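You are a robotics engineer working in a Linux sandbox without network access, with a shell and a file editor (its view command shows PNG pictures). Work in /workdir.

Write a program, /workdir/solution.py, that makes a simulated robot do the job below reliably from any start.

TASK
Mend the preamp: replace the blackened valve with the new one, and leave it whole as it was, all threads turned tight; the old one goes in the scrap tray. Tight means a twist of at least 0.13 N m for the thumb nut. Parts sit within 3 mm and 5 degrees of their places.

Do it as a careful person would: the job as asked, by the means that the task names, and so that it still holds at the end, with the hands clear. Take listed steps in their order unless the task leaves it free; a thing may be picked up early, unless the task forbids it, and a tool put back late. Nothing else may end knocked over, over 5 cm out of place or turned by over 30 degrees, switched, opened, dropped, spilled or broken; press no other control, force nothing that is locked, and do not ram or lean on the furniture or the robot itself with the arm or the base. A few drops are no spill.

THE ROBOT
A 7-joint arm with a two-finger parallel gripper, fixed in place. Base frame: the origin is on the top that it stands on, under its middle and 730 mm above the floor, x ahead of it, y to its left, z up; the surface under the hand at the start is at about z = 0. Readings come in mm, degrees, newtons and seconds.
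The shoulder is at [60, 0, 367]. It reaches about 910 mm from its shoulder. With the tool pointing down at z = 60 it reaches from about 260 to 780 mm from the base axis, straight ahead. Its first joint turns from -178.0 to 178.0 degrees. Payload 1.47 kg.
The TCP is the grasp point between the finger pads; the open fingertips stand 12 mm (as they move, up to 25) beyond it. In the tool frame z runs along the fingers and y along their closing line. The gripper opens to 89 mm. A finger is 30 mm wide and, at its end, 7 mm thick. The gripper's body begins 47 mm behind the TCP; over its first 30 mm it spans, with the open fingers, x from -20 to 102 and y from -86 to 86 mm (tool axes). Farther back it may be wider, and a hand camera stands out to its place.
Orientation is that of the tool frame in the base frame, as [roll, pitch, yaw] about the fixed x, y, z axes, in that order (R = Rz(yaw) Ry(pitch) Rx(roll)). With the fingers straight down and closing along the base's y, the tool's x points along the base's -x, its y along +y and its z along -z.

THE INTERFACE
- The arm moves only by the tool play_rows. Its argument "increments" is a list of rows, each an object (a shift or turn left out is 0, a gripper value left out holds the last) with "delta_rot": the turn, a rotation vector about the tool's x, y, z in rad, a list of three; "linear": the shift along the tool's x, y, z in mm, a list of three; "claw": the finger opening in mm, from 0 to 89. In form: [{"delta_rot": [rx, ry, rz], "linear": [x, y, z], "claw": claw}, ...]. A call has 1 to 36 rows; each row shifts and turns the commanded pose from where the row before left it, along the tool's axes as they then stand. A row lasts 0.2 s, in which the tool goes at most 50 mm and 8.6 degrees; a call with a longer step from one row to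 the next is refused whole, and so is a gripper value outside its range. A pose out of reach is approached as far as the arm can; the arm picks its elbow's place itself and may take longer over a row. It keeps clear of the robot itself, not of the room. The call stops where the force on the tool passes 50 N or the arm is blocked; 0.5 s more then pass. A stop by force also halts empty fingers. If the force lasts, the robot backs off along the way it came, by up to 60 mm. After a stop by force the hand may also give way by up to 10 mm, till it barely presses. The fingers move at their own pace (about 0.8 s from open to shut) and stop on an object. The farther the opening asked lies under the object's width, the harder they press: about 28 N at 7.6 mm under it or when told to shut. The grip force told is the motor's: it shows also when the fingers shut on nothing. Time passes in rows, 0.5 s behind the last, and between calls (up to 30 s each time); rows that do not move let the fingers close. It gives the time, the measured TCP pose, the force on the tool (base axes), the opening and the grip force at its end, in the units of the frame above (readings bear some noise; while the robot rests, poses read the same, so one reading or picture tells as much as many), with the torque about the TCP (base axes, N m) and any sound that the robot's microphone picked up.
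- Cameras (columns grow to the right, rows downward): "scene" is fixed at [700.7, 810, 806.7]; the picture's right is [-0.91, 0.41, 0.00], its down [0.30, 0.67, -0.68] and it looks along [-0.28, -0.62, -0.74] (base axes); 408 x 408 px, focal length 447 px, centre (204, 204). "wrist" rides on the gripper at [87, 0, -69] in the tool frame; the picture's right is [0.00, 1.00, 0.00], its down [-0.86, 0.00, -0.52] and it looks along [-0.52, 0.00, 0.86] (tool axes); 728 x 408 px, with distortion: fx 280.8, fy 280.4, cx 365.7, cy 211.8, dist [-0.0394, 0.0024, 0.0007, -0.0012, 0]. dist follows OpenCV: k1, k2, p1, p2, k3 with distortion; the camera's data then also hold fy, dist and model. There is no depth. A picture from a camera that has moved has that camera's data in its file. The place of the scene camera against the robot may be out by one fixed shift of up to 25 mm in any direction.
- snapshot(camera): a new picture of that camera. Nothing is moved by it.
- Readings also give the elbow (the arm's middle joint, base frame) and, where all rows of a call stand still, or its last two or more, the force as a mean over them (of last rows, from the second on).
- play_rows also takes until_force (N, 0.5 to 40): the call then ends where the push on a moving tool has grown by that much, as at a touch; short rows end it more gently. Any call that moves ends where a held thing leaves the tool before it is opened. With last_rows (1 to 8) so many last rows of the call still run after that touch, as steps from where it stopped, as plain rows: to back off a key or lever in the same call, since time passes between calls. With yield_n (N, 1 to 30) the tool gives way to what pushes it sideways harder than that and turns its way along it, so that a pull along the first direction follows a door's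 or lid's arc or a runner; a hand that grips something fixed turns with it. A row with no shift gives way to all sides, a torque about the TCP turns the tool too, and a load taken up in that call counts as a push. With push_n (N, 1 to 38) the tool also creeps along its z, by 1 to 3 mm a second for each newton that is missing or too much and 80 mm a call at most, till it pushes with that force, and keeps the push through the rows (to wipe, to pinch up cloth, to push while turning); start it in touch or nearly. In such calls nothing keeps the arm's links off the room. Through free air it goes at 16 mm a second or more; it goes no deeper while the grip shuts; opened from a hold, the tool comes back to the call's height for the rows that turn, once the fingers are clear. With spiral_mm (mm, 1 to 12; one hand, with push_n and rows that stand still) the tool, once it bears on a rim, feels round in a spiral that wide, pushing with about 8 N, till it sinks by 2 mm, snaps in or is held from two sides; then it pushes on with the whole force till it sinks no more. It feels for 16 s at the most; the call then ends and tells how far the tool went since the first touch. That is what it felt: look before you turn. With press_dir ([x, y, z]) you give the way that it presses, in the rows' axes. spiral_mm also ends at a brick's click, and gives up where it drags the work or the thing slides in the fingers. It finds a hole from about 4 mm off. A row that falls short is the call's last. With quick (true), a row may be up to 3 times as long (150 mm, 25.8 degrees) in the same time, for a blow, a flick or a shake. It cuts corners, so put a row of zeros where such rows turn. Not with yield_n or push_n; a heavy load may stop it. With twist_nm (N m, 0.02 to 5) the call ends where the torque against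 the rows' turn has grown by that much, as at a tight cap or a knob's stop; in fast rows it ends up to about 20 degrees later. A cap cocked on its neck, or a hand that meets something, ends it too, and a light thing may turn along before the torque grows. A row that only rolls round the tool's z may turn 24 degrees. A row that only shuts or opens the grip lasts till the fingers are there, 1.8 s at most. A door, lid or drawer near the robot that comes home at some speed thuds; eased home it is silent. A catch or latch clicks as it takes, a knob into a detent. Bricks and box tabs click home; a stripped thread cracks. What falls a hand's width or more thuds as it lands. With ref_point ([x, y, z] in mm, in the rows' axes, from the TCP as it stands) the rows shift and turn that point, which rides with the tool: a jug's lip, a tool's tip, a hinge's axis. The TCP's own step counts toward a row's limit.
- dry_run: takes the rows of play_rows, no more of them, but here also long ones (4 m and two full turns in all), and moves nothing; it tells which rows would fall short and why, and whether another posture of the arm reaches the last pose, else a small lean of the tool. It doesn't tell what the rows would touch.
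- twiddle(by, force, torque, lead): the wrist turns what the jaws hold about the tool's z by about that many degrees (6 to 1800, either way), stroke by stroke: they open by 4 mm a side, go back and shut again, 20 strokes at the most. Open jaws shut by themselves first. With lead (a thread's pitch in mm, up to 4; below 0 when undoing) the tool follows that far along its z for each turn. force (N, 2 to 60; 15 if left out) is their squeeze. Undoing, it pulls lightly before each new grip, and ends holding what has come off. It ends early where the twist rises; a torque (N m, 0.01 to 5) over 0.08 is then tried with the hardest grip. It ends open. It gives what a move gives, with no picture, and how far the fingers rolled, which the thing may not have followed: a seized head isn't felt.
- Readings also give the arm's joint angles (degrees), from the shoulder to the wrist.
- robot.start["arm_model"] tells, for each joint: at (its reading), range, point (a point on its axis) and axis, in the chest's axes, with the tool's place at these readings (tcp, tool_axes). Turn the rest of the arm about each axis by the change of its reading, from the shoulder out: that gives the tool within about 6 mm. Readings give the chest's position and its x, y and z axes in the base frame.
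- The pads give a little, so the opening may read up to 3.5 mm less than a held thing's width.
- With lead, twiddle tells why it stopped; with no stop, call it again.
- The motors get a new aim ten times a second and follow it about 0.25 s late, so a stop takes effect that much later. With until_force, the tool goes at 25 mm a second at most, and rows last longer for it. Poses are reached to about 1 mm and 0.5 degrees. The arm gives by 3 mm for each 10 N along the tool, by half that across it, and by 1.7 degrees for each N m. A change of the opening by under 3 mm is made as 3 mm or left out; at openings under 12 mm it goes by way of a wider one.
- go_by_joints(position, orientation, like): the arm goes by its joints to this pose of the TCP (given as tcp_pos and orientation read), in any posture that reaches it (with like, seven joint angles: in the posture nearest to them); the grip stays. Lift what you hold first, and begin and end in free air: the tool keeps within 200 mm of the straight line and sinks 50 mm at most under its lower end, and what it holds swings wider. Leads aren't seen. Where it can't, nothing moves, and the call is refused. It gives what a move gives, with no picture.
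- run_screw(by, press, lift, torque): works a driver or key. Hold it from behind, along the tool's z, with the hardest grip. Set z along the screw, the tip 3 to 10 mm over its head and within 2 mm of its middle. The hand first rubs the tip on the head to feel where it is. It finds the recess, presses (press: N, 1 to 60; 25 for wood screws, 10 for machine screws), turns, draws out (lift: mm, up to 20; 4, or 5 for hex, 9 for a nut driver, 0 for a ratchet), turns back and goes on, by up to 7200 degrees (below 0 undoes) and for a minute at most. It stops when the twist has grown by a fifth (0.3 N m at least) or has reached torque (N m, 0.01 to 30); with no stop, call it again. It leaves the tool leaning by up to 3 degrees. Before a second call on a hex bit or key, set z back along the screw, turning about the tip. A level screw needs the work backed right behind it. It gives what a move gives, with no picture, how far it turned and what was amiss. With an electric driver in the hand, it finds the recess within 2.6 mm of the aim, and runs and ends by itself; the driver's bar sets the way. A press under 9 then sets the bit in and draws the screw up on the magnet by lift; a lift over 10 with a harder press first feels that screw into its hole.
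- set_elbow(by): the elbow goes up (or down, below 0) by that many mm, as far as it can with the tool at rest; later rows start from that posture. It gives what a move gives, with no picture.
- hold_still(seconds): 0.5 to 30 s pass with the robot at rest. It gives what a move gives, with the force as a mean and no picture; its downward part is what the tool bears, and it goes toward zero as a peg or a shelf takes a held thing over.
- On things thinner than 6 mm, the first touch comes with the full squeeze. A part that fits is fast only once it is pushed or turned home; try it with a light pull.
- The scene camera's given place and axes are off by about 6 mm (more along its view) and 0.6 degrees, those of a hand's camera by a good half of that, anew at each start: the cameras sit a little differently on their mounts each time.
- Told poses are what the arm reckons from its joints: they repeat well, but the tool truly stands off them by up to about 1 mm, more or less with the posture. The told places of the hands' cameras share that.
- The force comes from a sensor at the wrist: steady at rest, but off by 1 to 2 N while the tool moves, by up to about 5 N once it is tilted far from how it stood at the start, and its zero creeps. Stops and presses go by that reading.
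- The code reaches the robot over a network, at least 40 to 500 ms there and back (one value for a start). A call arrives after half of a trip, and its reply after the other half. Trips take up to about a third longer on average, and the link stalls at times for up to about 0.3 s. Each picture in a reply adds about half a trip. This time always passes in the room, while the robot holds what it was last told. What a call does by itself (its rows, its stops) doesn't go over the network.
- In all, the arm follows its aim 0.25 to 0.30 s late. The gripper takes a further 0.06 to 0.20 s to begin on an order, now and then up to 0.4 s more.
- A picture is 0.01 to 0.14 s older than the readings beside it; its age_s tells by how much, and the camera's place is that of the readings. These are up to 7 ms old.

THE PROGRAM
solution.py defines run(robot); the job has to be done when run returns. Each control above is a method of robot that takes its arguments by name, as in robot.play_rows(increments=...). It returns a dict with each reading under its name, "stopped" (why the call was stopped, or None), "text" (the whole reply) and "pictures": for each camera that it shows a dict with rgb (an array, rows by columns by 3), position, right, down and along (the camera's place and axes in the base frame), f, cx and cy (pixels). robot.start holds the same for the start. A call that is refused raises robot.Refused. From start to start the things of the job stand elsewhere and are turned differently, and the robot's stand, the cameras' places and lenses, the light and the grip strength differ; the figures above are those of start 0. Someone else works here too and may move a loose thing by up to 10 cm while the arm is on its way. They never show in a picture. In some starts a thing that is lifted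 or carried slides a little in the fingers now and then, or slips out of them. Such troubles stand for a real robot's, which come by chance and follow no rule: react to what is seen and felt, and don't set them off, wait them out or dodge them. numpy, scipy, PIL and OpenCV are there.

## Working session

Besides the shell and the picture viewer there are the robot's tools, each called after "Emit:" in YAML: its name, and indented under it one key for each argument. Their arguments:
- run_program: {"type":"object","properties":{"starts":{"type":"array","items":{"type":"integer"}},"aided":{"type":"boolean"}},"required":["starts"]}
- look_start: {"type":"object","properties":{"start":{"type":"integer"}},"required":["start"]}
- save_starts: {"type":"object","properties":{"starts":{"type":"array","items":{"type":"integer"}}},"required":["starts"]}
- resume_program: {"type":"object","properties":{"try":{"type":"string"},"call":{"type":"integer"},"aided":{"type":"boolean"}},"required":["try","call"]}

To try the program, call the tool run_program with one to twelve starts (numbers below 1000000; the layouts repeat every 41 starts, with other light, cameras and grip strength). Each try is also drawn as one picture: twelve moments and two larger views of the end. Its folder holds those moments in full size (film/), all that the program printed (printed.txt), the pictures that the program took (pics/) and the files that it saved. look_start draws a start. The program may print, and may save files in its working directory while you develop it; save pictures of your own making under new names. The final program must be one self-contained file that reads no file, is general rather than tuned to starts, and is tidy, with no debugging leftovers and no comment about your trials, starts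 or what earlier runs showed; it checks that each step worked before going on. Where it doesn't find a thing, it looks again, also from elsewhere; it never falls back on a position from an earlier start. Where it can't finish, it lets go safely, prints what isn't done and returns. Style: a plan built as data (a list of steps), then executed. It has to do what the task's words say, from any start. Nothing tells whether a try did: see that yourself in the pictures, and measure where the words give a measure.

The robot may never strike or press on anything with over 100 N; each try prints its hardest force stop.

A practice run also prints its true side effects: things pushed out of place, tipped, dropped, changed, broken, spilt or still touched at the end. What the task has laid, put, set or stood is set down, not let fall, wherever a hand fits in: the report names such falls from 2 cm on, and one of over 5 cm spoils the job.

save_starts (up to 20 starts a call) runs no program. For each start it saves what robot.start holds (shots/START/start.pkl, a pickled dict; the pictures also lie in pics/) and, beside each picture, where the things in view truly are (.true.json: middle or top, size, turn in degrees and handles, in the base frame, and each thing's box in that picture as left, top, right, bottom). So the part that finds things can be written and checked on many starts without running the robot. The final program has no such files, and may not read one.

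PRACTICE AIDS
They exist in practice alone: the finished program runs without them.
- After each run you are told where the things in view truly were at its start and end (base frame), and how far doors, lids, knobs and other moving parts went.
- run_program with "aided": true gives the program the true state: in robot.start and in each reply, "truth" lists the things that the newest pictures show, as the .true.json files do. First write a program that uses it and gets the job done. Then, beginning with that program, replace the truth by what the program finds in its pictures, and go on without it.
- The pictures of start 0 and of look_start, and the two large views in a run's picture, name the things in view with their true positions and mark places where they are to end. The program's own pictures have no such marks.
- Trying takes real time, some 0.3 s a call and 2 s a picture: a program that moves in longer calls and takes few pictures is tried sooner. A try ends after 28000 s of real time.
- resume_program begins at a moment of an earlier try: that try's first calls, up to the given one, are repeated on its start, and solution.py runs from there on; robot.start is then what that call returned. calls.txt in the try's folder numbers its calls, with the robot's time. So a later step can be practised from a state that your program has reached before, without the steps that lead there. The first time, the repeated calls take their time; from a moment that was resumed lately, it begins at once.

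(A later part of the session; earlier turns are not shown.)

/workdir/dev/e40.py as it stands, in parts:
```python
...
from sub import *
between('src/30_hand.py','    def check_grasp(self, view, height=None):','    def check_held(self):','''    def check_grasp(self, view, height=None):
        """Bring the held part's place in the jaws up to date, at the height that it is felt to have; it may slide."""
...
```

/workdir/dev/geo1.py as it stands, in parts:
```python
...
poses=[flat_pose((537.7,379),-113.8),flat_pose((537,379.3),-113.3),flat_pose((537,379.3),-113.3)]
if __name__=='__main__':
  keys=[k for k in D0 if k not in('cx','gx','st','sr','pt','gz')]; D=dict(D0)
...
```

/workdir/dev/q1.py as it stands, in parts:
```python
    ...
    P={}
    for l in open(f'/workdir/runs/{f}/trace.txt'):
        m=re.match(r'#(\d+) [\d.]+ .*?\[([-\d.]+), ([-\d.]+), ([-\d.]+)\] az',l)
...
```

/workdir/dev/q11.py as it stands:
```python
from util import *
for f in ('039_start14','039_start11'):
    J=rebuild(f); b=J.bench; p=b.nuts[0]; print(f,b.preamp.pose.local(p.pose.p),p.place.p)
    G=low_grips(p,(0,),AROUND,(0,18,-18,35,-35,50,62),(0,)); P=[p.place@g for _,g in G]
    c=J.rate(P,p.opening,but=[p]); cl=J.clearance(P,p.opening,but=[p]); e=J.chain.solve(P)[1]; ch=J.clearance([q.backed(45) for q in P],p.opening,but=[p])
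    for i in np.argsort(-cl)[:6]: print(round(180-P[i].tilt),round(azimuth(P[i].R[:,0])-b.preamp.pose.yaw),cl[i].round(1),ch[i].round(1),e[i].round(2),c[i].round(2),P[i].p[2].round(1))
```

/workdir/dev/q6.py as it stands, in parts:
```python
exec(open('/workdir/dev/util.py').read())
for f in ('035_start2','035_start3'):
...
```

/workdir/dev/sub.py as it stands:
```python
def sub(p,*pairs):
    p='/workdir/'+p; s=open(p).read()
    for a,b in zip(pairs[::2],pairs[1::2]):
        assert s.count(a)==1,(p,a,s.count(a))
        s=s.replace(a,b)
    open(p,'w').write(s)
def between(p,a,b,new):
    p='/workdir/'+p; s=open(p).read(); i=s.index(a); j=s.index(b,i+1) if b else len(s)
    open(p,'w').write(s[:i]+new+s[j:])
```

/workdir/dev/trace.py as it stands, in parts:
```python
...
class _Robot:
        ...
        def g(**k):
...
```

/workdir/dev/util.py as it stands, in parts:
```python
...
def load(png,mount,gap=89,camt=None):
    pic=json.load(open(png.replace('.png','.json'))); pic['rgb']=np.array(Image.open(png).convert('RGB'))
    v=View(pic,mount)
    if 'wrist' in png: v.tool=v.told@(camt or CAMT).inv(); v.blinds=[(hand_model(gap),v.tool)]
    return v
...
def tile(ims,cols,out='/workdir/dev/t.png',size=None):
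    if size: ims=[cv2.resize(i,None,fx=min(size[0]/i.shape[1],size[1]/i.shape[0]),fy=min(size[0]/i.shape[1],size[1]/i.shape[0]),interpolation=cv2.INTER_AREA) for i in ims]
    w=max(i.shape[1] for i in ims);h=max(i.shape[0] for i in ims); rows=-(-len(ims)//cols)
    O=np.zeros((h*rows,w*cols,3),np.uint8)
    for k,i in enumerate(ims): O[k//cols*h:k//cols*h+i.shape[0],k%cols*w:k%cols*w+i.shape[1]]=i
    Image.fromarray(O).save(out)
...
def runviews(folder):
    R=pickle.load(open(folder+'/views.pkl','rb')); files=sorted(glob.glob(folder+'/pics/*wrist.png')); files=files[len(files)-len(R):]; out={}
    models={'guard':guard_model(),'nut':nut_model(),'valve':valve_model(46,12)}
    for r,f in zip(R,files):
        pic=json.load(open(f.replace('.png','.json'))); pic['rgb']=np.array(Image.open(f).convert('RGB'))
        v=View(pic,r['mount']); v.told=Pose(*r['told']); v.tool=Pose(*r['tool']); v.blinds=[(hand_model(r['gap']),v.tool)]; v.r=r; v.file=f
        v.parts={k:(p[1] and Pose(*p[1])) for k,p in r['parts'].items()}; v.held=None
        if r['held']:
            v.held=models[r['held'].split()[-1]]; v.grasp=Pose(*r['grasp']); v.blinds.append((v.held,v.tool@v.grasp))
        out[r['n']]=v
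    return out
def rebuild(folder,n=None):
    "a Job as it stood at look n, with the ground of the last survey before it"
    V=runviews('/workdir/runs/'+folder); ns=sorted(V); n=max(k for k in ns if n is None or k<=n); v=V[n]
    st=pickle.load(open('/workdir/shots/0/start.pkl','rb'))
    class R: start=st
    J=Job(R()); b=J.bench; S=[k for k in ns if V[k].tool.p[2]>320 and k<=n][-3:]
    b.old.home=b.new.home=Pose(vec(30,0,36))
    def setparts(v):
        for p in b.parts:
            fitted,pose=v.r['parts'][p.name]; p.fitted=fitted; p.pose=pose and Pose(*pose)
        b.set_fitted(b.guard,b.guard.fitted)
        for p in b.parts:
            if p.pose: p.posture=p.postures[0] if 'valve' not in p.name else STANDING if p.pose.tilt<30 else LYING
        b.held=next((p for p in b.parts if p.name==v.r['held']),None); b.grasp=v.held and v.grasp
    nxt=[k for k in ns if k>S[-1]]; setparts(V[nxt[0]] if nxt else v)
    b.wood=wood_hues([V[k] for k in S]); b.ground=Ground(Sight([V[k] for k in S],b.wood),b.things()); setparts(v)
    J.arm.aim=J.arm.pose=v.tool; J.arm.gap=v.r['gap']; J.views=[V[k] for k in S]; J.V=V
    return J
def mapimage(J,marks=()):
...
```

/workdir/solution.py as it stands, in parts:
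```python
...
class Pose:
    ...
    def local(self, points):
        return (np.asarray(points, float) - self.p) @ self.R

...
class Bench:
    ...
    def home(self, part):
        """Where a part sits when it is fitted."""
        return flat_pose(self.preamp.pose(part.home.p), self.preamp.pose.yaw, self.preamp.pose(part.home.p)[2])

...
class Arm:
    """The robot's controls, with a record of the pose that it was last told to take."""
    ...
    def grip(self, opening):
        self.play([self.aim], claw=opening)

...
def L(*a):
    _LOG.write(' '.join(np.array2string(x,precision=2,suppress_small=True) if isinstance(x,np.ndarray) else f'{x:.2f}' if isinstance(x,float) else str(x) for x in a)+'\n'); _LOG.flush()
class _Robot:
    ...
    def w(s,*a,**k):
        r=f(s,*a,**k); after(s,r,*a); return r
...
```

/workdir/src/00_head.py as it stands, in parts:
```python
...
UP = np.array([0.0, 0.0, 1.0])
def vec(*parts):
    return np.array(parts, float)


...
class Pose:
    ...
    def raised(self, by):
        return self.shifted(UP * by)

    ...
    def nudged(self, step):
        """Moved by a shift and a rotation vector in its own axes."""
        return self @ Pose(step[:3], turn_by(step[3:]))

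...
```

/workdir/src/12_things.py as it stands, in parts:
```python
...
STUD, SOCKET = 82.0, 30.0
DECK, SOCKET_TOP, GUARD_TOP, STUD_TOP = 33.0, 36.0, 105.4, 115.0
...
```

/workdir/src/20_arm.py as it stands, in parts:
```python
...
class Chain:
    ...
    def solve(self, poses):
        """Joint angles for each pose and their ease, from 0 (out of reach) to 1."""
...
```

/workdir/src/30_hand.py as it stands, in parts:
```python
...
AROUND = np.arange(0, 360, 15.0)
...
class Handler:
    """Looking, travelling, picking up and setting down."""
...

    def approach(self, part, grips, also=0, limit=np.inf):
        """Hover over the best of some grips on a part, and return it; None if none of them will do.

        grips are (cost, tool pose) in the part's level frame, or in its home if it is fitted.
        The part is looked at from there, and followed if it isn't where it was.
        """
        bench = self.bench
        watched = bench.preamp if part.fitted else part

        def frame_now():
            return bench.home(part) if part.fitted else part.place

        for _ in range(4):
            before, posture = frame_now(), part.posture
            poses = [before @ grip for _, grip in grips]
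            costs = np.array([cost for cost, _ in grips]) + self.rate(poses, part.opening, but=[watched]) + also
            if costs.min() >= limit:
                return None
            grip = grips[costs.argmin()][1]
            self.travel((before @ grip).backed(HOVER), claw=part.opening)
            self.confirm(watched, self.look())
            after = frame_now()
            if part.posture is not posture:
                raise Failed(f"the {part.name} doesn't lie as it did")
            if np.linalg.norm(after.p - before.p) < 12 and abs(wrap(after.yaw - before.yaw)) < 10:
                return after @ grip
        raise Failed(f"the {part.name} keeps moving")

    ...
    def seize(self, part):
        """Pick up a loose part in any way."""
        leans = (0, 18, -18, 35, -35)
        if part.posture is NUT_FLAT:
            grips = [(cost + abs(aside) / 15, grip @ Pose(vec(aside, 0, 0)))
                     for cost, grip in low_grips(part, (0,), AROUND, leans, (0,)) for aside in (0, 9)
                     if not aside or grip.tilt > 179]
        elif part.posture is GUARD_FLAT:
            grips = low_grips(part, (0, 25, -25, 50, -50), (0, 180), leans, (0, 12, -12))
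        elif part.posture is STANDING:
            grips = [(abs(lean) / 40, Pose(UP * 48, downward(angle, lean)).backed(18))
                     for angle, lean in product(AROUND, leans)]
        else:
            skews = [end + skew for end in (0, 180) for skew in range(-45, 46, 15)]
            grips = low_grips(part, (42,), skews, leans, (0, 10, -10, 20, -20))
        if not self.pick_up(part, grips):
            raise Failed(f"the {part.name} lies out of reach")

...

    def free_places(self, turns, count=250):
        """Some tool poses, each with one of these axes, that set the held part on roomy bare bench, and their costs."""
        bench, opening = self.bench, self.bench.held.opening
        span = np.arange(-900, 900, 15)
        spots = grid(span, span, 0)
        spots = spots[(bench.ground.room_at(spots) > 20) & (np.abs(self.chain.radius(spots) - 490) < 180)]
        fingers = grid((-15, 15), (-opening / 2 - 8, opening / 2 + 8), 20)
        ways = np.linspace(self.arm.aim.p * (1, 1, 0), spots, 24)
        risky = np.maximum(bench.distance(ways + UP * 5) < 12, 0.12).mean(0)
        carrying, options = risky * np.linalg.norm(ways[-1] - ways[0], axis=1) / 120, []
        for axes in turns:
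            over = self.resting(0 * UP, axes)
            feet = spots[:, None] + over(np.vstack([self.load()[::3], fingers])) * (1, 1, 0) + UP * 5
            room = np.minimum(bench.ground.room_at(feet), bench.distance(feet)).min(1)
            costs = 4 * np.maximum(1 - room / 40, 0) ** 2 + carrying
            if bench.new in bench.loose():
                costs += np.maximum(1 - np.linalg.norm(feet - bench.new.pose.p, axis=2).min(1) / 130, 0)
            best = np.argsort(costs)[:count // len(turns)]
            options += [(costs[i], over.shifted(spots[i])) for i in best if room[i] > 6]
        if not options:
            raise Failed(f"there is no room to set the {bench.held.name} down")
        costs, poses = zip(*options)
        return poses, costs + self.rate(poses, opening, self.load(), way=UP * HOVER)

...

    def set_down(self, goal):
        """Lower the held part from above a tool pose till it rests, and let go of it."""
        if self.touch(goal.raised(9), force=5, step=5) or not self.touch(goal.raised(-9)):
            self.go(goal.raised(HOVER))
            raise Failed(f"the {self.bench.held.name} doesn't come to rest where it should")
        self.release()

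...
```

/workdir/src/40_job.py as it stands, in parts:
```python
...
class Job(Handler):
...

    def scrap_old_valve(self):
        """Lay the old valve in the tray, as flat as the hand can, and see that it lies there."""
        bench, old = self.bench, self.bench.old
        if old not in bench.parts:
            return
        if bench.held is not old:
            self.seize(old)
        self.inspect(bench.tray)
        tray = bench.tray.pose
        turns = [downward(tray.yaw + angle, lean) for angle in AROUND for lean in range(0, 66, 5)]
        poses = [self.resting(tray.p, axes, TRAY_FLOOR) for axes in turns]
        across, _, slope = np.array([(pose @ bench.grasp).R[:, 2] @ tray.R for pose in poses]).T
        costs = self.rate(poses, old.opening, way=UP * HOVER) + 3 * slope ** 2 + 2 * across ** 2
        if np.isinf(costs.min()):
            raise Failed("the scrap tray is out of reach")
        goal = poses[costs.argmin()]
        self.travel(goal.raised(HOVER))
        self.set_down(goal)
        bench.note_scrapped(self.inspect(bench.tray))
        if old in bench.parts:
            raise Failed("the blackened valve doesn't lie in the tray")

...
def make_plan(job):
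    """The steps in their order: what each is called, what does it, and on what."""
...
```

```bash
cd /workdir && python - <<'E'
import sys; sys.path.insert(0,'dev')
from sub import *
sub('src/30_hand.py','leans = (0, 18, -18, 35, -35)','leans = (0, 18, -18, 35, -35, 50, 62)','for angle, lean in product(AROUND, leans)]','for angle, lean in product(AROUND, leans[:5])]')
sub('dev/util.py',"    def setparts(v):\n        for p in b.parts:","    def setparts(v):\n        b.parts=[p for p in b.parts if p.name in v.r['parts']]\n        for p in b.parts:")
E
cd dev; sed -i "s/for f in ('039_start14','039_start11')/for f in ('039_start11',)/" q11.py; python q11.py; cat > drop.py <<'E'


# ---- development: open the jaws at a random moment of some carries, to practise recoveries
_D={'count':{}}; _hold0=Handler.hold; _call0=Arm.call; _note0=Arm.note; _check0=Handler.check_held
def _hold(s,part,pose):
    if 'rng' not in _D:
        _D['rng']=r=np.random.default_rng(int(s.arm.robot.start['pictures']['scene']['rgb'].sum())+DROPSEED)
        keys=[(n,w) for n in ('left thumb nut','right thumb nut','guard','new valve') for w in (0,1)]+[('blackened valve',0)]
        keys=[k for k in keys if DROPONLY in k[0]]
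        _D['due']={keys[i] for i in r.choice(len(keys),min(DROPS,len(keys)),replace=False)}
    import sys; f=sys._getframe(1); names=[]
    while f: names.append(f.f_code.co_name); f=f.f_back
    back=int(any(n in names for n in ('fit_nut','fit_guard','fit_new_valve')) and 'stand_up' not in names)
    key=(part.name,back); _D['at']=None
    if key in _D['due'] and 'recover' not in names:
        _D['due'].discard(key); _D['at']=_D['t']+_D['rng'].uniform(0.5,22 if back else 10); _D['key']=key; _D['job']=s
    return _hold0(s,part,pose)
def _note(s,reply): _D['t']=reply['t']; _note0(s,reply)
def _check(s):
    if _D.get('at') and _D['t']>_D['at'] and s.bench.held:
        _D['at']=None; h=s.bench.held; w=s.arm.pose@s.bench.grasp
        print('DROP',_D['key'],np.round(s.bench.home(h).local(w.p)).tolist()); L('   DROP',_D['key']); s.arm.grip(s.arm.gap+14); s.arm.grip(0)
    _check0(s)
Handler.hold=_hold; Arm.note=_note; Handler.check_held=_check
DROPS,DROPSEED,DROPONLY=3,0,''
E
cd ..; cat dev/mk.sh; dev/mk.sh 4 dev/drop.py; python -c "import ast;ast.parse(open('solution.py').read())"
```

```text
039_start11 [-27.41  26.95  33.48] [521.64 338.24  32.41]
0 0 0.0 0.0 0.13 inf 59.9
18 0 0.0 0.0 0.04 inf 63.3
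18 0 0.0 0.0 0.45 inf 63.3
35 0 0.0 0.0 0.0 inf 64.0
35 0 0.0 0.0 0.01 inf 64.0
50 0 0.0 0.0 0.0 inf 62.5
#!/bin/bash
# mk.sh [tries] [extra files]
cd /workdir && T=${1:-4}; shift; cat src/*.py dev/trace.py "$@" | sed "s/^TRIES = 4/TRIES = $T/" > solution.py && python -c "import ast;ast.parse(open('/workdir/solution.py').read())"
```

Emit:
run_program:
  starts: [19,20,21,22,23,24,25,26,27,28,29,30]
  aided: true

```text
start 19: the program ran to its end; ended at 1180 s after 658 calls; force stops 0; side effects: none; picture: runs/040_start19/film.png
truly, at the start (base frame, mm): valve preamp middle [391.0, 214.0, 58.0], turned -111.0 degrees; valve guard middle [374.0, 221.0, 100.0], turned -111.0 degrees; valve middle [385.0, 249.0, 61.0], turned -111.0 degrees; valve middle [642.0, 349.0, 15.0], turned 127.0 degrees; thumb nut middle [404.0, 297.0, 112.0], turned -111.0 degrees; thumb nut middle [345.0, 144.0, 112.0], turned -111.0 degrees; blackened valve middle [364.0, 193.0, 61.0], turned -111.0 degrees; scrap tray top [529.0, 123.0, 4.0], turned -48.0 degrees; scrap tray middle [529.0, 123.0, 13.0], turned -48.0 degrees; noise module middle [424.0, -38.0, 26.0], turned -138.0 degrees
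truly, at the end (base frame, mm): valve preamp middle [353.0, 207.0, 58.0], turned -88.0 degrees; valve guard middle [336.0, 206.0, 100.0], turned -89.0 degrees; valve middle [334.0, 236.0, 61.0], turned -88.0 degrees; valve middle [336.0, 176.0, 61.0], turned -88.0 degrees; thumb nut middle [333.0, 288.0, 112.0], turned 64.0 degrees; thumb nut middle [349.0, 124.0, 115.0], turned 5.0 degrees; blackened valve middle [519.0, 118.0, 19.0], turned 101.0 degrees; scrap tray top [529.0, 123.0, 4.0], turned -48.0 degrees; noise module middle [424.0, -38.0, 26.0], turned -138.0 degrees; scrap tray middle [529.0, 123.0, 13.0], turned -48.0 degrees; modular synth case middle [245.0, -104.0, 22.0], turned -135.0 degrees
DROP ('right thumb nut', 0) [-0.0, 0.0, 13.0]
Trying to take off the right thumb nut: the right thumb nut slipped out of the jaws.
DROP ('left thumb nut', 1) [0.0, 0.0, 12.0]
Trying to screw on the left thumb nut: the left thumb nut doesn't go into its place.
Trying to screw on the left thumb nut: the left thumb nut slipped out of the jaws.
DROP ('right thumb nut', 1) [2.0, 1.0, 13.0]
Trying to screw on the right thumb nut: the right thumb nut slipped out of the jaws.
Trying to screw on the right thumb nut: the right thumb nut isn't where it was.
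Trying to screw on the right thumb nut: the right thumb nut isn't where it was.
Trying to screw on the right thumb nut: the jaws missed the right thumb nut.
Not done: screw on the right thumb nut; slide the preamp back; look the work over.

start 20: the program ran to its end; ended at 951 s after 596 calls; force stops 0; side effects: burnt valve was dropped, not set down; picture: runs/040_start20/film.png
truly, at the start (base frame, mm): valve preamp middle [550.0, 286.0, 58.0], turned -107.0 degrees; valve guard middle [533.0, 291.0, 100.0], turned -107.0 degrees; valve middle [542.0, 320.0, 61.0], turned -107.0 degrees; valve middle [638.0, 464.0, 15.0], turned -116.0 degrees; thumb nut middle [557.0, 370.0, 112.0], turned -107.0 degrees; thumb nut middle [509.0, 213.0, 112.0], turned -107.0 degrees; blackened valve middle [524.0, 262.0, 61.0], turned -107.0 degrees; scrap tray top [636.0, 106.0, 4.0], turned -135.0 degrees; noise module middle [566.0, 33.0, 26.0], turned -138.0 degrees; modular synth case middle [387.0, -33.0, 22.0], turned -135.0 degrees; scrap tray middle [636.0, 106.0, 13.0], turned -135.0 degrees
truly, at the end (base frame, mm): valve preamp middle [550.0, 286.0, 58.0], turned -107.0 degrees; valve guard middle [534.0, 292.0, 100.0], turned -107.0 degrees; valve middle [541.0, 320.0, 61.0], turned -107.0 degrees; valve middle [524.0, 263.0, 61.0], turned -107.0 degrees; thumb nut middle [556.0, 370.0, 112.0], turned -85.0 degrees; thumb nut middle [509.0, 213.0, 112.0], turned 84.0 degrees; blackened valve middle [619.0, 86.0, 18.0], turned 40.0 degrees; scrap tray top [641.0, 100.0, 4.0], turned -134.0 degrees; scrap tray middle [641.0, 100.0, 13.0], turned -134.0 degrees; noise module middle [566.0, 33.0, 26.0], turned -138.0 degrees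; valve block middle [857.0, 367.0, 10.0], turned -135.0 degrees
DROP ('right thumb nut', 0) [0.0, 0.0, 47.0]
Trying to take off the right thumb nut: the right thumb nut slipped out of the jaws.
DROP ('blackened valve', 0) [108.0, 140.0, 99.0]
Trying to lay the blackened valve in the scrap tray: the blackened valve slipped out of the jaws.
DROP ('new valve', 0) [-223.0, 36.0, 4.0]
Trying to fit the new valve: the new valve slipped out of the jaws.
Trying to screw on the right thumb nut: the right thumb nut slipped out of the jaws.
The preamp is mended.

start 21: the program ran to its end; ended at 534 s after 313 calls; force stops 0; side effects: burnt valve was dropped, not set down; picture: runs/040_start21/film.png
truly, at the start (base frame, mm): valve preamp middle [148.0, 610.0, 58.0], turned -47.0 degrees; valve guard middle [135.0, 597.0, 100.0], turned -47.0 degrees; valve middle [115.0, 619.0, 61.0], turned -47.0 degrees; valve middle [362.0, 343.0, 15.0], turned -5.0 degrees; thumb nut middle [79.0, 657.0, 112.0], turned -47.0 degrees; thumb nut middle [191.0, 537.0, 112.0], turned -47.0 degrees; blackened valve middle [155.0, 575.0, 61.0], turned -47.0 degrees; scrap tray top [211.0, 391.0, 4.0], turned -15.0 degrees; scrap tray middle [211.0, 391.0, 13.0], turned -15.0 degrees; valve block middle [347.0, 665.0, 10.0], turned -90.0 degrees; preamp leaflet middle [506.0, 502.0, 133.0], turned -87.0 degrees
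truly, at the end (base frame, mm): valve preamp middle [148.0, 609.0, 58.0], turned -47.0 degrees; valve guard middle [89.0, 449.0, 5.0], turned -90.0 degrees; valve middle [115.0, 619.0, 61.0], turned -47.0 degrees; valve middle [158.0, 610.0, 49.0], turned 41.0 degrees; thumb nut middle [44.0, 555.0, 7.0], turned 177.0 degrees; thumb nut middle [315.0, 540.0, 7.0], turned 175.0 degrees; blackened valve middle [221.0, 374.0, 19.0], turned -167.0 degrees; scrap tray top [211.0, 390.0, 4.0], turned -15.0 degrees; noise module middle [377.0, 223.0, 26.0], turned -93.0 degrees; preamp leaflet middle [506.0, 502.0, 133.0], turned -87.0 degrees; scrap tray middle [211.0, 390.0, 13.0], turned -15.0 degrees
DROP ('blackened valve', 0) [161.0, -73.0, 109.0]
Trying to lay the blackened valve in the scrap tray: the blackened valve slipped out of the jaws.
DROP ('new valve', 1) [-0.0, 0.0, 37.0]
Trying to fit the new valve: the new valve slipped out of the jaws.
Trying to fit the new valve: the new valve lies out of reach.
Trying to fit the new valve: the new valve lies out of reach.
Trying to fit the new valve: the new valve lies out of reach.
Not done: fit the new valve; put the guard back; screw on the left thumb nut; screw on the right thumb nut; slide the preamp back; look the work over.

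start 22: the program ran to its end; ended at 1088 s after 547 calls; force stops 0; side effects: none; picture: runs/040_start22/film.png
truly, at the start (base frame, mm): valve preamp middle [511.0, 333.0, 58.0], turned -118.0 degrees; valve guard middle [495.0, 341.0, 100.0], turned -118.0 degrees; valve middle [509.0, 368.0, 61.0], turned -118.0 degrees; valve middle [724.0, 422.0, 15.0], turned 34.0 degrees; thumb nut middle [534.0, 414.0, 112.0], turned -118.0 degrees; thumb nut middle [457.0, 268.0, 112.0], turned -118.0 degrees; blackened valve middle [481.0, 314.0, 61.0], turned -118.0 degrees; scrap tray top [530.0, 71.0, 4.0], turned -135.0 degrees; noise module middle [460.0, -3.0, 26.0], turned -138.0 degrees; scrap tray middle [530.0, 71.0, 13.0], turned -135.0 degrees; modular synth case middle [281.0, -68.0, 22.0], turned -135.0 degrees; preamp leaflet middle [765.0, 34.0, 133.0], turned -137.0 degrees
truly, at the end (base frame, mm): valve preamp middle [511.0, 333.0, 58.0], turned -118.0 degrees; valve guard middle [495.0, 340.0, 100.0], turned -118.0 degrees; valve middle [509.0, 368.0, 61.0], turned -118.0 degrees; valve middle [481.0, 315.0, 61.0], turned -118.0 degrees; thumb nut middle [488.0, 37.0, 10.0], turned -87.0 degrees; thumb nut middle [375.0, 316.0, 7.0], turned 88.0 degrees; blackened valve middle [526.0, 72.0, 19.0], turned 41.0 degrees; scrap tray top [535.0, 75.0, 4.0], turned -135.0 degrees; noise module middle [452.0, -10.0, 26.0], turned -139.0 degrees; scrap tray middle [535.0, 75.0, 13.0], turned -135.0 degrees; modular synth case middle [281.0, -68.0, 22.0], turned -135.0 degrees; preamp leaflet middle [765.0, 34.0, 133.0], turned -137.0 degrees; modular synth leaflet middle [441.0, -314.0, 133.0], turned -135.0 degrees
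DROP ('left thumb nut', 0) [0.0, -0.0, 35.0]
Trying to take off the left thumb nut: the left thumb nut slipped out of the jaws.
DROP ('guard', 0) [0.0, 0.0, 41.0]
Trying to take off the guard: the guard slipped out of the jaws.
Trying to fit the new valve: there is no room to set the new valve down.
DROP ('left thumb nut', 1) [2.0, 1.0, 19.0]
Trying to screw on the left thumb nut: the left thumb nut slipped out of the jaws.
Trying to screw on the left thumb nut: the left thumb nut meets no rim.
Trying to screw on the left thumb nut: the left thumb nut meets no rim.
Trying to screw on the left thumb nut: there is no room to set the left thumb nut down.
Not done: screw on the left thumb nut; screw on the right thumb nut; slide the preamp back; look the work over.

start 23: the program ran to its end; ended at 1143 s after 656 calls; force stops 0; side effects: none; picture: runs/040_start23/film.png
truly, at the start (base frame, mm): valve preamp middle [642.0, 199.0, 58.0], turned -137.0 degrees; valve guard middle [630.0, 213.0, 100.0], turned -137.0 degrees; valve middle [652.0, 233.0, 61.0], turned -137.0 degrees; valve middle [592.0, 309.0, 15.0], turned 109.0 degrees; thumb nut middle [690.0, 268.0, 112.0], turned -137.0 degrees; thumb nut middle [569.0, 157.0, 112.0], turned -137.0 degrees; blackened valve middle [607.0, 192.0, 61.0], turned -137.0 degrees; scrap tray top [566.0, 36.0, 4.0], turned -135.0 degrees
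truly, at the end (base frame, mm): valve preamp middle [641.0, 199.0, 58.0], turned -138.0 degrees; valve guard middle [630.0, 213.0, 100.0], turned -138.0 degrees; valve middle [651.0, 233.0, 61.0], turned -138.0 degrees; valve middle [607.0, 193.0, 62.0], turned -138.0 degrees; thumb nut middle [690.0, 268.0, 112.0], turned 167.0 degrees; thumb nut middle [569.0, 157.0, 112.0], turned -15.0 degrees; blackened valve middle [563.0, 35.0, 19.0], turned 119.0 degrees; scrap tray top [566.0, 36.0, 4.0], turned -135.0 degrees; preamp leaflet middle [799.0, -6.0, 133.0], turned -131.0 degrees; valve block middle [786.0, 296.0, 10.0], turned -135.0 degrees; scrap tray middle [566.0, 36.0, 13.0], turned -135.0 degrees; noise module middle [495.0, -38.0, 26.0], turned -138.0 degrees
DROP ('left thumb nut', 0) [-12.0, -236.0, 47.0]
Trying to take off the left thumb nut: the left thumb nut slipped out of the jaws.
DROP ('guard', 0) [97.0, -227.0, -50.0]
Trying to take off the guard: the guard slipped out of the jaws.
DROP ('new valve', 1) [0.0, -0.0, 36.0]
Trying to fit the new valve: the new valve slipped out of the jaws.
Trying to fit the new valve: the new valve isn't where it was.
The preamp is mended.

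start 24: the program ran to its end; ended at 664 s after 393 calls; force stops 0; side effects: none; picture: runs/040_start24/film.png
truly, at the start (base frame, mm): valve preamp middle [605.0, 379.0, 58.0], turned -92.0 degrees; valve guard middle [587.0, 380.0, 100.0], turned -92.0 degrees; valve middle [589.0, 410.0, 61.0], turned -92.0 degrees; valve middle [687.0, 121.0, 15.0], turned -16.0 degrees; thumb nut middle [591.0, 462.0, 112.0], turned -92.0 degrees; thumb nut middle [584.0, 298.0, 112.0], turned -92.0 degrees; blackened valve middle [586.0, 350.0, 61.0], turned -92.0 degrees; scrap tray top [477.0, 100.0, 4.0], turned 76.0 degrees
truly, at the end (base frame, mm): valve preamp middle [605.0, 379.0, 58.0], turned -92.0 degrees; valve guard middle [587.0, 379.0, 100.0], turned -92.0 degrees; valve middle [589.0, 410.0, 61.0], turned -92.0 degrees; valve middle [586.0, 350.0, 61.0], turned -92.0 degrees; thumb nut middle [478.0, 493.0, 10.0], turned 87.0 degrees; thumb nut middle [541.0, 196.0, 7.0], turned 129.0 degrees; blackened valve middle [474.0, 98.0, 19.0], turned -125.0 degrees; scrap tray top [477.0, 100.0, 4.0], turned 76.0 degrees
DROP ('left thumb nut', 0) [44.0, -94.0, 47.0]
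Trying to take off the left thumb nut: the left thumb nut slipped out of the jaws.
Trying to screw on the left thumb nut: the left thumb nut isn't where it was.
Trying to screw on the left thumb nut: the left thumb nut isn't where it was.
Trying to screw on the left thumb nut: the left thumb nut isn't where it was.
Trying to screw on the left thumb nut: the left thumb nut isn't where it was.
Not done: screw on the left thumb nut; screw on the right thumb nut; slide the preamp back; look the work over.

start 25: the program ran to its end; ended at 486 s after 300 calls; force stops 0; side effects: none; picture: runs/040_start25/film.png
truly, at the start (base frame, mm): valve preamp middle [428.0, 418.0, 58.0], turned -145.0 degrees; valve guard middle [418.0, 432.0, 100.0], turned -145.0 degrees; valve middle [442.0, 449.0, 61.0], turned -145.0 degrees; valve middle [752.0, 270.0, 15.0], turned -89.0 degrees; thumb nut middle [485.0, 479.0, 112.0], turned -146.0 degrees; thumb nut middle [350.0, 386.0, 112.0], turned -146.0 degrees; blackened valve middle [393.0, 415.0, 61.0], turned -145.0 degrees; scrap tray top [326.0, 142.0, 4.0], turned -159.0 degrees; scrap tray middle [326.0, 142.0, 13.0], turned -159.0 degrees
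truly, at the end (base frame, mm): valve preamp middle [428.0, 418.0, 58.0], turned -145.0 degrees; valve guard middle [496.0, 269.0, 5.0], turned -120.0 degrees; valve middle [442.0, 450.0, 61.0], turned -145.0 degrees; valve middle [752.0, 270.0, 15.0], turned -89.0 degrees; thumb nut middle [601.0, 390.0, 7.0], turned 12.0 degrees; thumb nut middle [406.0, 255.0, 7.0], turned 44.0 degrees; blackened valve middle [466.0, 89.0, 37.0], turned 65.0 degrees; scrap tray top [326.0, 142.0, 4.0], turned -159.0 degrees; preamp leaflet middle [640.0, -24.0, 133.0], turned -136.0 degrees; noise module middle [354.0, -38.0, 26.0], turned -138.0 degrees; scrap tray middle [326.0, 142.0, 13.0], turned -159.0 degrees; valve block middle [645.0, 296.0, 10.0], turned -135.0 degrees
Trying to take off the left thumb nut: the left thumb nut slipped out of the jaws.
DROP ('right thumb nut', 0) [0.0, 0.0, 35.0]
Trying to take off the right thumb nut: the right thumb nut slipped out of the jaws.
Trying to lay the blackened valve in the scrap tray: the scrap tray is out of reach.
DROP ('blackened valve', 0) [129.0, 344.0, 91.0]
Trying to lay the blackened valve in the scrap tray: the blackened valve slipped out of the jaws.
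Trying to lay the blackened valve in the scrap tray: the scrap tray is out of reach.
Trying to lay the blackened valve in the scrap tray: the scrap tray is out of reach.
Not done: lay the blackened valve in the scrap tray; fit the new valve; put the guard back; screw on the left thumb nut; screw on the right thumb nut; slide the preamp back; look the work over.

start 26: the program ran to its end; ended at 640 s after 302 calls; force stops 0; side effects: none; picture: runs/040_start26/film.png
truly, at the start (base frame, mm): valve preamp middle [437.0, 270.0, 58.0], turned -120.0 degrees; valve guard middle [422.0, 279.0, 100.0], turned -120.0 degrees; valve middle [437.0, 305.0, 61.0], turned -120.0 degrees; valve middle [625.0, 414.0, 15.0], turned -9.0 degrees; thumb nut middle [463.0, 350.0, 112.0], turned -120.0 degrees; thumb nut middle [380.0, 208.0, 112.0], turned -120.0 degrees; blackened valve middle [407.0, 253.0, 61.0], turned -120.0 degrees; scrap tray top [561.0, 149.0, 4.0], turned -36.0 degrees; noise module middle [354.0, -38.0, 26.0], turned -138.0 degrees; scrap tray middle [561.0, 149.0, 13.0], turned -36.0 degrees
truly, at the end (base frame, mm): valve preamp middle [437.0, 270.0, 58.0], turned -120.0 degrees; valve guard middle [346.0, 406.0, 5.0], turned -136.0 degrees; valve middle [437.0, 305.0, 61.0], turned -120.0 degrees; valve middle [442.0, 263.0, 49.0], turned -31.0 degrees; thumb nut middle [481.0, 465.0, 7.0], turned 92.0 degrees; thumb nut middle [435.0, 80.0, 7.0], turned -34.0 degrees; blackened valve middle [562.0, 135.0, 19.0], turned 144.0 degrees; scrap tray top [561.0, 149.0, 4.0], turned -36.0 degrees; preamp leaflet middle [663.0, -2.0, 133.0], turned -132.0 degrees; scrap tray middle [561.0, 149.0, 13.0], turned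 -36.0 degrees; noise module middle [354.0, -38.0, 26.0], turned -138.0 degrees
DROP ('right thumb nut', 0) [74.0, 107.0, 47.0]
Trying to take off the right thumb nut: the right thumb nut slipped out of the jaws.
DROP ('guard', 0) [-71.0, -130.0, -51.0]
Trying to take off the guard: the guard slipped out of the jaws.
DROP ('new valve', 1) [-0.0, -0.0, 36.0]
Trying to fit the new valve: the new valve slipped out of the jaws.
Trying to fit the new valve: the new valve lies out of reach.
Trying to fit the new valve: the new valve isn't where it was.
Trying to fit the new valve: the new valve lies out of reach.
Not done: fit the new valve; put the guard back; screw on the left thumb nut; screw on the right thumb nut; slide the preamp back; look the work over.

start 27: the program ran to its end; ended at 940 s after 556 calls; force stops 0; side effects: burnt valve was dropped, not set down; picture: runs/040_start27/film.png
truly, at the start (base frame, mm): valve preamp middle [551.0, 155.0, 58.0], turned -157.0 degrees; valve guard middle [544.0, 171.0, 100.0], turned -157.0 degrees; valve middle [571.0, 183.0, 61.0], turned -157.0 degrees; valve middle [398.0, 299.0, 15.0], turned -160.0 degrees; thumb nut middle [619.0, 204.0, 112.0], turned -157.0 degrees; thumb nut middle [468.0, 139.0, 112.0], turned -157.0 degrees; blackened valve middle [516.0, 160.0, 61.0], turned -157.0 degrees; scrap tray top [460.0, 0.0, 4.0], turned -135.0 degrees; noise module middle [389.0, -73.0, 26.0], turned -138.0 degrees; preamp leaflet middle [674.0, -51.0, 133.0], turned -136.0 degrees; scrap tray middle [460.0, 0.0, 13.0], turned -135.0 degrees; modular synth leaflet middle [370.0, -384.0, 133.0], turned -135.0 degrees; modular synth case middle [210.0, -139.0, 22.0], turned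 -135.0 degrees
truly, at the end (base frame, mm): valve preamp middle [551.0, 155.0, 58.0], turned -157.0 degrees; valve guard middle [544.0, 171.0, 100.0], turned -157.0 degrees; valve middle [571.0, 183.0, 61.0], turned -157.0 degrees; valve middle [516.0, 160.0, 61.0], turned -157.0 degrees; thumb nut middle [619.0, 204.0, 112.0], turned -108.0 degrees; thumb nut middle [468.0, 139.0, 112.0], turned -2.0 degrees; blackened valve middle [460.0, 4.0, 41.0], turned -159.0 degrees; scrap tray top [460.0, 0.0, 4.0], turned -135.0 degrees; preamp leaflet middle [674.0, -51.0, 133.0], turned -136.0 degrees; valve block middle [680.0, 260.0, 10.0], turned -135.0 degrees; scrap tray middle [460.0, 0.0, 13.0], turned -135.0 degrees; noise module middle [389.0, -73.0, 26.0], turned -138.0 degrees
DROP ('right thumb nut', 0) [-144.0, -227.0, -60.0]
Trying to take off the right thumb nut: the right thumb nut slipped out of the jaws.
DROP ('blackened valve', 0) [116.0, 121.0, 132.0]
Trying to lay the blackened valve in the scrap tray: the blackened valve slipped out of the jaws.
DROP ('new valve', 0) [57.0, -188.0, 5.0]
Trying to fit the new valve: the new valve slipped out of the jaws.
Trying to fit the new valve: the new valve has been turned since its stripe was seen.
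The preamp is mended.

start 28: the program ran to its end; ended at 579 s after 296 calls; force stops 0; side effects: none; picture: runs/040_start28/film.png
truly, at the start (base frame, mm): valve preamp middle [464.0, 401.0, 58.0], turned -157.0 degrees; valve guard middle [457.0, 418.0, 100.0], turned -157.0 degrees; valve middle [485.0, 430.0, 61.0], turned -157.0 degrees; valve middle [824.0, 314.0, 15.0], turned -169.0 degrees; thumb nut middle [533.0, 450.0, 112.0], turned -157.0 degrees; thumb nut middle [381.0, 386.0, 112.0], turned -157.0 degrees; blackened valve middle [429.0, 406.0, 61.0], turned -157.0 degrees; scrap tray top [639.0, 164.0, 4.0], turned 120.0 degrees; noise module middle [424.0, -38.0, 26.0], turned -138.0 degrees; scrap tray middle [639.0, 164.0, 13.0], turned 120.0 degrees; preamp leaflet middle [735.0, -14.0, 133.0], turned -135.0 degrees; modular synth case middle [245.0, -104.0, 22.0], turned -135.0 degrees; valve block middle [715.0, 296.0, 10.0], turned -135.0 degrees
truly, at the end (base frame, mm): valve preamp middle [464.0, 401.0, 58.0], turned -157.0 degrees; valve guard middle [496.0, 240.0, 5.0], turned 45.0 degrees; valve middle [484.0, 430.0, 61.0], turned -157.0 degrees; valve middle [911.0, 310.0, 15.0], turned -61.0 degrees; thumb nut middle [631.0, 344.0, 7.0], turned -6.0 degrees; thumb nut middle [315.0, 299.0, 7.0], turned 71.0 degrees; blackened valve middle [638.0, 168.0, 19.0], turned 129.0 degrees; scrap tray top [639.0, 164.0, 4.0], turned 120.0 degrees; valve block middle [715.0, 296.0, 10.0], turned -135.0 degrees; scrap tray middle [639.0, 164.0, 13.0], turned 120.0 degrees; preamp leaflet middle [735.0, -14.0, 133.0], turned -135.0 degrees
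DROP ('right thumb nut', 0) [0.0, 0.0, 47.0]
Trying to take off the right thumb nut: the right thumb nut slipped out of the jaws.
DROP ('new valve', 0) [-327.0, 231.0, 12.0]
Trying to fit the new valve: the new valve slipped out of the jaws.
Trying to fit the new valve: the new valve lies out of reach.
Trying to fit the new valve: the new valve lies out of reach.
Trying to fit the new valve: the new valve lies out of reach.
Not done: fit the new valve; put the guard back; screw on the left thumb nut; screw on the right thumb nut; slide the preamp back; look the work over.

start 29: the program ran to its end; ended at 601 s after 346 calls; force stops 0; side effects: none; picture: runs/040_start29/film.png
truly, at the start (base frame, mm): valve preamp middle [557.0, 337.0, 58.0], turned -125.0 degrees; valve guard middle [543.0, 347.0, 100.0], turned -125.0 degrees; valve middle [560.0, 372.0, 61.0], turned -125.0 degrees; valve middle [760.0, 306.0, 15.0], turned -169.0 degrees; thumb nut middle [590.0, 415.0, 112.0], turned -125.0 degrees; thumb nut middle [496.0, 280.0, 112.0], turned -125.0 degrees; blackened valve middle [525.0, 323.0, 61.0], turned -125.0 degrees; scrap tray top [601.0, 142.0, 4.0], turned -135.0 degrees; noise module middle [530.0, 68.0, 26.0], turned -138.0 degrees; modular synth case middle [351.0, 2.0, 22.0], turned -135.0 degrees; modular synth leaflet middle [512.0, -243.0, 133.0], turned -135.0 degrees; scrap tray middle [601.0, 142.0, 13.0], turned -135.0 degrees; screw block middle [245.0, -210.0, 8.0], turned -135.0 degrees
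truly, at the end (base frame, mm): valve preamp middle [557.0, 337.0, 58.0], turned -125.0 degrees; valve guard middle [435.0, 465.0, 5.0], turned -136.0 degrees; valve middle [560.0, 372.0, 61.0], turned -125.0 degrees; valve middle [678.0, 254.0, 14.0], turned -100.0 degrees; thumb nut middle [510.0, 465.0, 7.0], turned 77.0 degrees; thumb nut middle [405.0, 329.0, 7.0], turned 65.0 degrees; blackened valve middle [595.0, 136.0, 19.0], turned 43.0 degrees; scrap tray top [601.0, 142.0, 4.0], turned -135.0 degrees; preamp leaflet middle [836.0, 101.0, 133.0], turned -134.0 degrees; scrap tray middle [601.0, 142.0, 13.0], turned -135.0 degrees; valve block middle [821.0, 402.0, 10.0], turned -135.0 degrees; noise module middle [530.0, 68.0, 26.0], turned -138.0 degrees
DROP ('guard', 0) [-0.0, -0.0, 59.0]
Trying to take off the guard: the guard slipped out of the jaws.
Trying to fit the new valve: there is no room to set the new valve down.
Trying to fit the new valve: there is no room to set the new valve down.
Trying to fit the new valve: there is no room to set the new valve down.
Trying to fit the new valve: there is no room to set the new valve down.
Not done: fit the new valve; put the guard back; screw on the left thumb nut; screw on the right thumb nut; slide the preamp back; look the work over.

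start 30: the program ran to its end; ended at 463 s after 271 calls; force stops 0; side effects: none; picture: runs/040_start30/film.png
truly, at the start (base frame, mm): valve preamp middle [421.0, 170.0, 58.0], turned -155.0 degrees; valve guard middle [413.0, 187.0, 100.0], turned -155.0 degrees; valve middle [440.0, 199.0, 61.0], turned -155.0 degrees; valve middle [845.0, 188.0, 15.0], turned 92.0 degrees; thumb nut middle [487.0, 221.0, 112.0], turned -155.0 degrees; thumb nut middle [339.0, 152.0, 112.0], turned -155.0 degrees; blackened valve middle [386.0, 174.0, 61.0], turned -155.0 degrees; scrap tray top [635.0, 128.0, 4.0], turned 121.0 degrees; noise module middle [424.0, -109.0, 26.0], turned -138.0 degrees; scrap tray middle [635.0, 128.0, 13.0], turned 121.0 degrees; preamp leaflet middle [706.0, -98.0, 133.0], turned -136.0 degrees; valve block middle [716.0, 225.0, 10.0], turned -135.0 degrees; modular synth case middle [245.0, -175.0, 22.0], turned -135.0 degrees
truly, at the end (base frame, mm): valve preamp middle [420.0, 171.0, 58.0], turned -155.0 degrees; valve guard middle [480.0, 405.0, 5.0], turned -135.0 degrees; valve middle [440.0, 200.0, 61.0], turned -155.0 degrees; valve middle [845.0, 188.0, 15.0], turned 92.0 degrees; thumb nut middle [586.0, 270.0, 7.0], turned 68.0 degrees; thumb nut middle [361.0, 301.0, 7.0], turned 100.0 degrees; blackened valve middle [632.0, 138.0, 19.0], turned 126.0 degrees; scrap tray top [635.0, 128.0, 4.0], turned 121.0 degrees; preamp leaflet middle [706.0, -98.0, 133.0], turned -136.0 degrees; valve block middle [716.0, 225.0, 10.0], turned -135.0 degrees; scrap tray middle [635.0, 128.0, 13.0], turned 121.0 degrees
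DROP ('left thumb nut', 0) [0.0, -0.0, 13.0]
Trying to take off the left thumb nut: the left thumb nut slipped out of the jaws.
Trying to fit the new valve: the new valve lies out of reach.
Trying to fit the new valve: the new valve lies out of reach.
Trying to fit the new valve: the new valve lies out of reach.
Trying to fit the new valve: the new valve lies out of reach.
Not done: fit the new valve; put the guard back; screw on the left thumb nut; screw on the right thumb nut; slide the preamp back; look the work over.
```

```bash
cd /workdir/dev && ls ../runs | sed 's/_start.*//' | uniq -c | awk '$1>5{printf "%s:%s ",$2,$1}'; cat > q12.py <<'E'
from util import *
ims=[]
for f,n in (('040_start29',None),('040_start22',None),('040_start25',None),('040_start30',None)):
    J=rebuild(f,n); ims+=mapimage(J)
tile(ims,4)
E
python q12.py
```

```text
019:12 034:6 035:6 038:12 039:8 040:12 
```

View /workdir/dev/t.png

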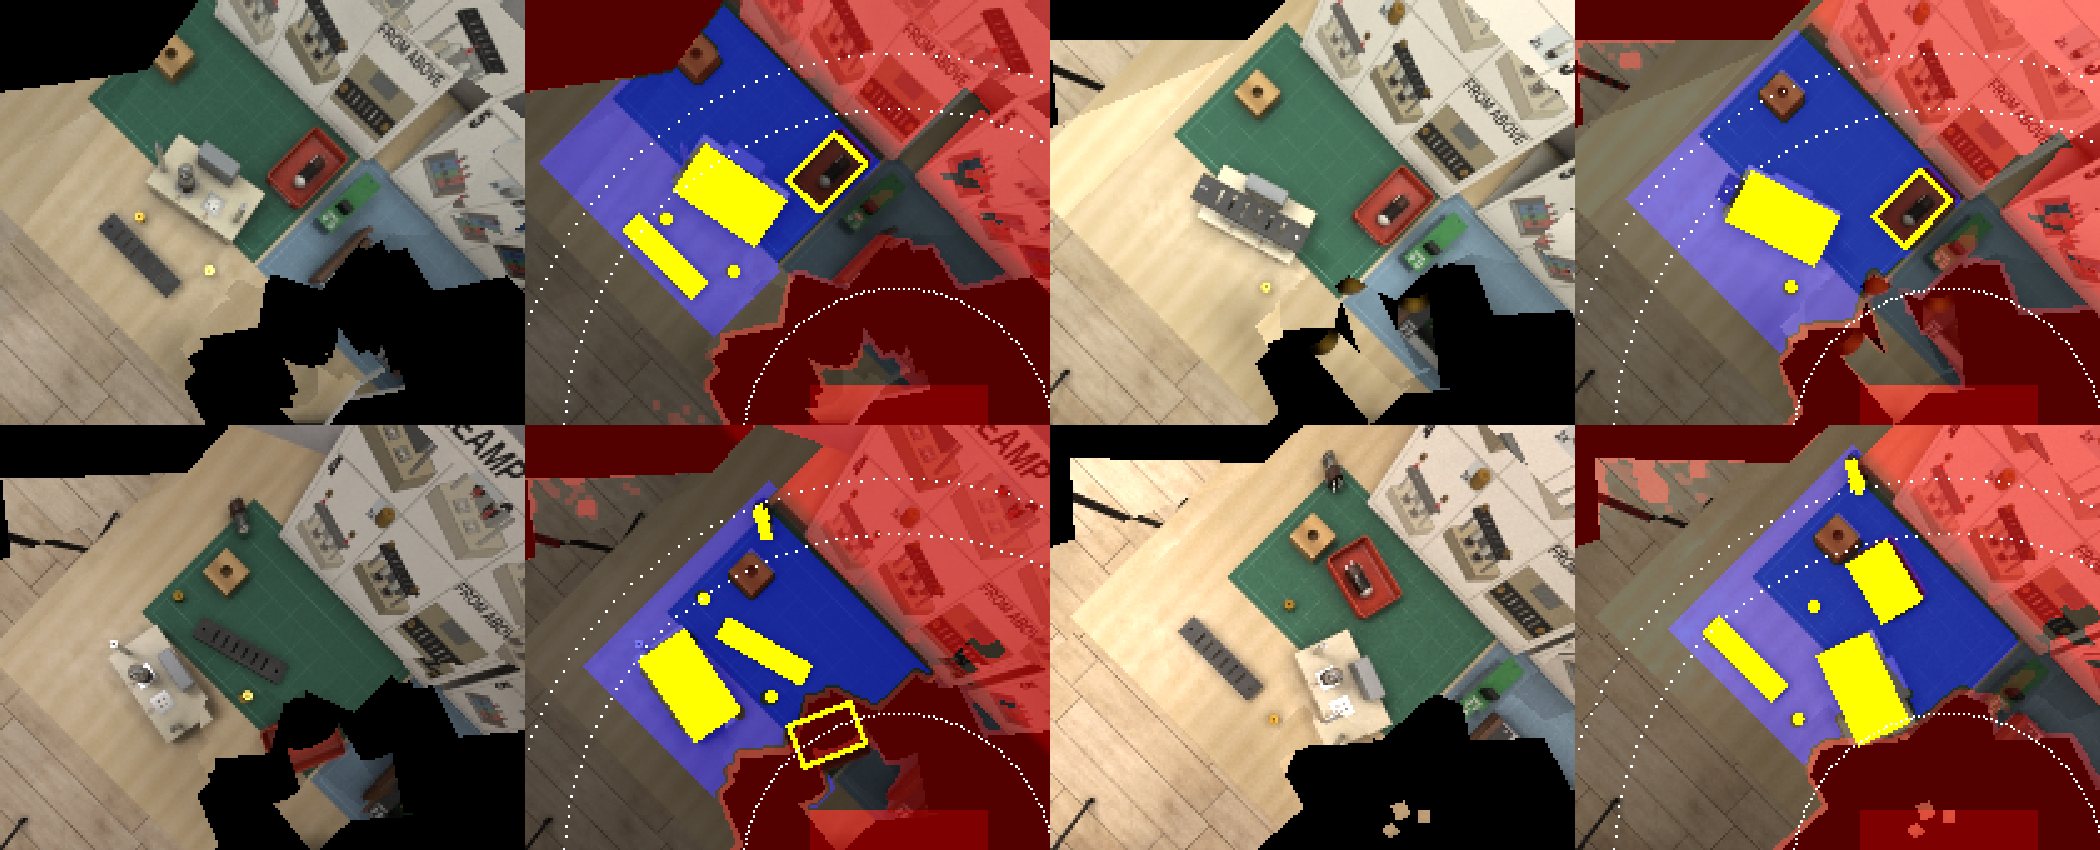

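```bash
cd /workdir/dev && cat > mock.py <<'E'
"planner-only rehearsal of the whole job on the first survey of each layout"
from util import *
import util,re,time
from multiprocessing import Pool
def folders():
    F={}
    for f in sorted(glob.glob('/workdir/runs/0[3-9]*_start*')):
        if os.path.exists(f+'/views.pkl') and int(f.split('/')[-1][:3])>=34 and open(f+'/trace.txt').read(40).startswith('== find') and os.path.getsize(f+'/views.pkl')>9000: F[int(f.split('start')[1])%41]=f.split('/')[-1]
    return F
def first(folder):
    c='/workdir/dev/cache/'+folder+'.pkl'
    R=pickle.load(open('/workdir/runs/'+folder+'/views.pkl','rb'))
    n=[r['n'] for r in R if r['tool'][0][2]<320][4]
    J=rebuild(folder,n); J.truth=next((r['truth'] for r in R if r['truth']),None); del J.V
    return J
class DummySight:
    def __init__(s,*a): pass
    def each(s,m,p): return np.ones((1,len(p))),np.ones((1,len(p)))
def mock(J,seed=0,side=None):
    a,b=J.arm,J.bench; J.log=[]; rng=np.random.default_rng(seed)
    def at(p): a.aim=a.pose=p; return True
    def move(*g,**k): return at(g[-1])
    def swing(g,j): at(g); a.joints=j
    def grip(o): a.gap=o if o else J.target.width
    def roll(d,adv=0,**k): at(a.aim.nudged(vec(0,0,adv,0,0,np.radians(d)))); return not k
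    def touch(g,force=3.0,step=2.0):
        if force==3.0: at(g.raised(9 if sys._getframe(2).f_code.co_name=='set_down' else 5)); return True
        at(g); return False
    a.move,a.swing,a.grip,a.roll,a.touch,a.twiddle=move,swing,grip,roll,touch,lambda *x:True
    a.joints=J.chain.solve([a.aim])[0][0]; a.force=0*UP
    class V:
        @property
        def tool(s): return a.pose
    J.look=lambda:V(); J.confirm=J.check_grasp=J.sink=J.check_held=lambda *x,**k:None; J.push_home=lambda v:True; J.height_over_home=lambda p:0
    b.tray_is_filled=lambda s:True; util.Sight=DummySight; util.stripe_angle=lambda *x:0.0
    def shut_on(p): a.gap=p.width
    J.shut_on=shut_on
    def tell(): b.old.home=b.new.home=Pose(vec(SOCKET*(side or rng.choice([-1,1])),0,SOCKET_TOP))
    J.tell_valves_apart=tell; J.find_stripe=lambda v:rng.uniform(0,360)
    r0=J.rate
    def rate(poses,*x,**k):
        c=r0(poses,*x,**k); w=sys._getframe(1).f_code.co_name
        if w in('approach','line_up','scrap_old_valve','free_places','stroke'): J.log.append(f'{w[0]}{c.min():.1f}')
        return c
    J.rate=rate
def play(arg):
    lay,folder,seed=arg; S0=util.Sight; t=time.process_time()
    try:
        J=first(folder); mock(J,seed); out=f'{lay:2d}'
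        for name,f,*x in make_plan(J)[2:-1]:
            J.log=[]
            try: f(*x)
            except Failed as e: return out+' | '+' '.join(J.log)+' FAIL '+name+': '+str(e)
            out+=' | '+' '.join(l for l in J.log if float(l[1:])>=SHOW)
        return out+f' {time.process_time()-t:.0f}s'
    finally: util.Sight=S0
SHOW=1.5
if __name__=='__main__':
    F=folders(); lays=[int(x) for x in sys.argv[1:]] or sorted(F)
    with Pool(2) as P:
        for r in P.imap(play,[(l,F[l%41],l) for l in lays]): print(r.replace(' | ','|'),flush=True)
E
time timeout 560 python mock.py
```

```text
 0||||||||ainf|||| 12s
 1|||||||||||| 9s
 2||||||||ainf|||| 11s
 3||||||||ainf|||| 11s
 4||||||||ainf|||| 11s
 5|||||||||||| 9s
 6||||||||ainf|||| 11s
 7||||||||ainf|||| 11s
 8|||||||||||| 11s
 9|||||||||||| 9s
10||||||||ainf|||| 11s
11|||||||||||| 9s
12||||||||ainf|||| 12s
13|||||||||||| 9s
14||||||||ainf|||| 9s
15||||||||ainf|||| 11s
16|||||||||||| 10s
17||||||||ainf|||| 11s
18||||||||ainf a1.9|||| 11s
19||||||||ainf|||| 11s
20|||||||||||| 10s
21||||||||ainf a1.8|||| 11s
22||||||||ainf|||| 10s
23||||||||ainf|||| 12s
24||||||||ainf|||| 12s
25|||||||sinf FAIL lay the blackened valve in the scrap tray: the scrap tray is out of reach
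26|||||||||||| 9s
27|||||||||||| 9s
28||||||||ainf|||| 11s
29||||||||ainf a0.0 f0.0 FAIL fit the new valve: there is no room to set the new valve down
30||||||||ainf ainf FAIL fit the new valve: the new valve lies out of reach
real	2m45.127s
user	5m10.551s
sys	0m3.063s
```

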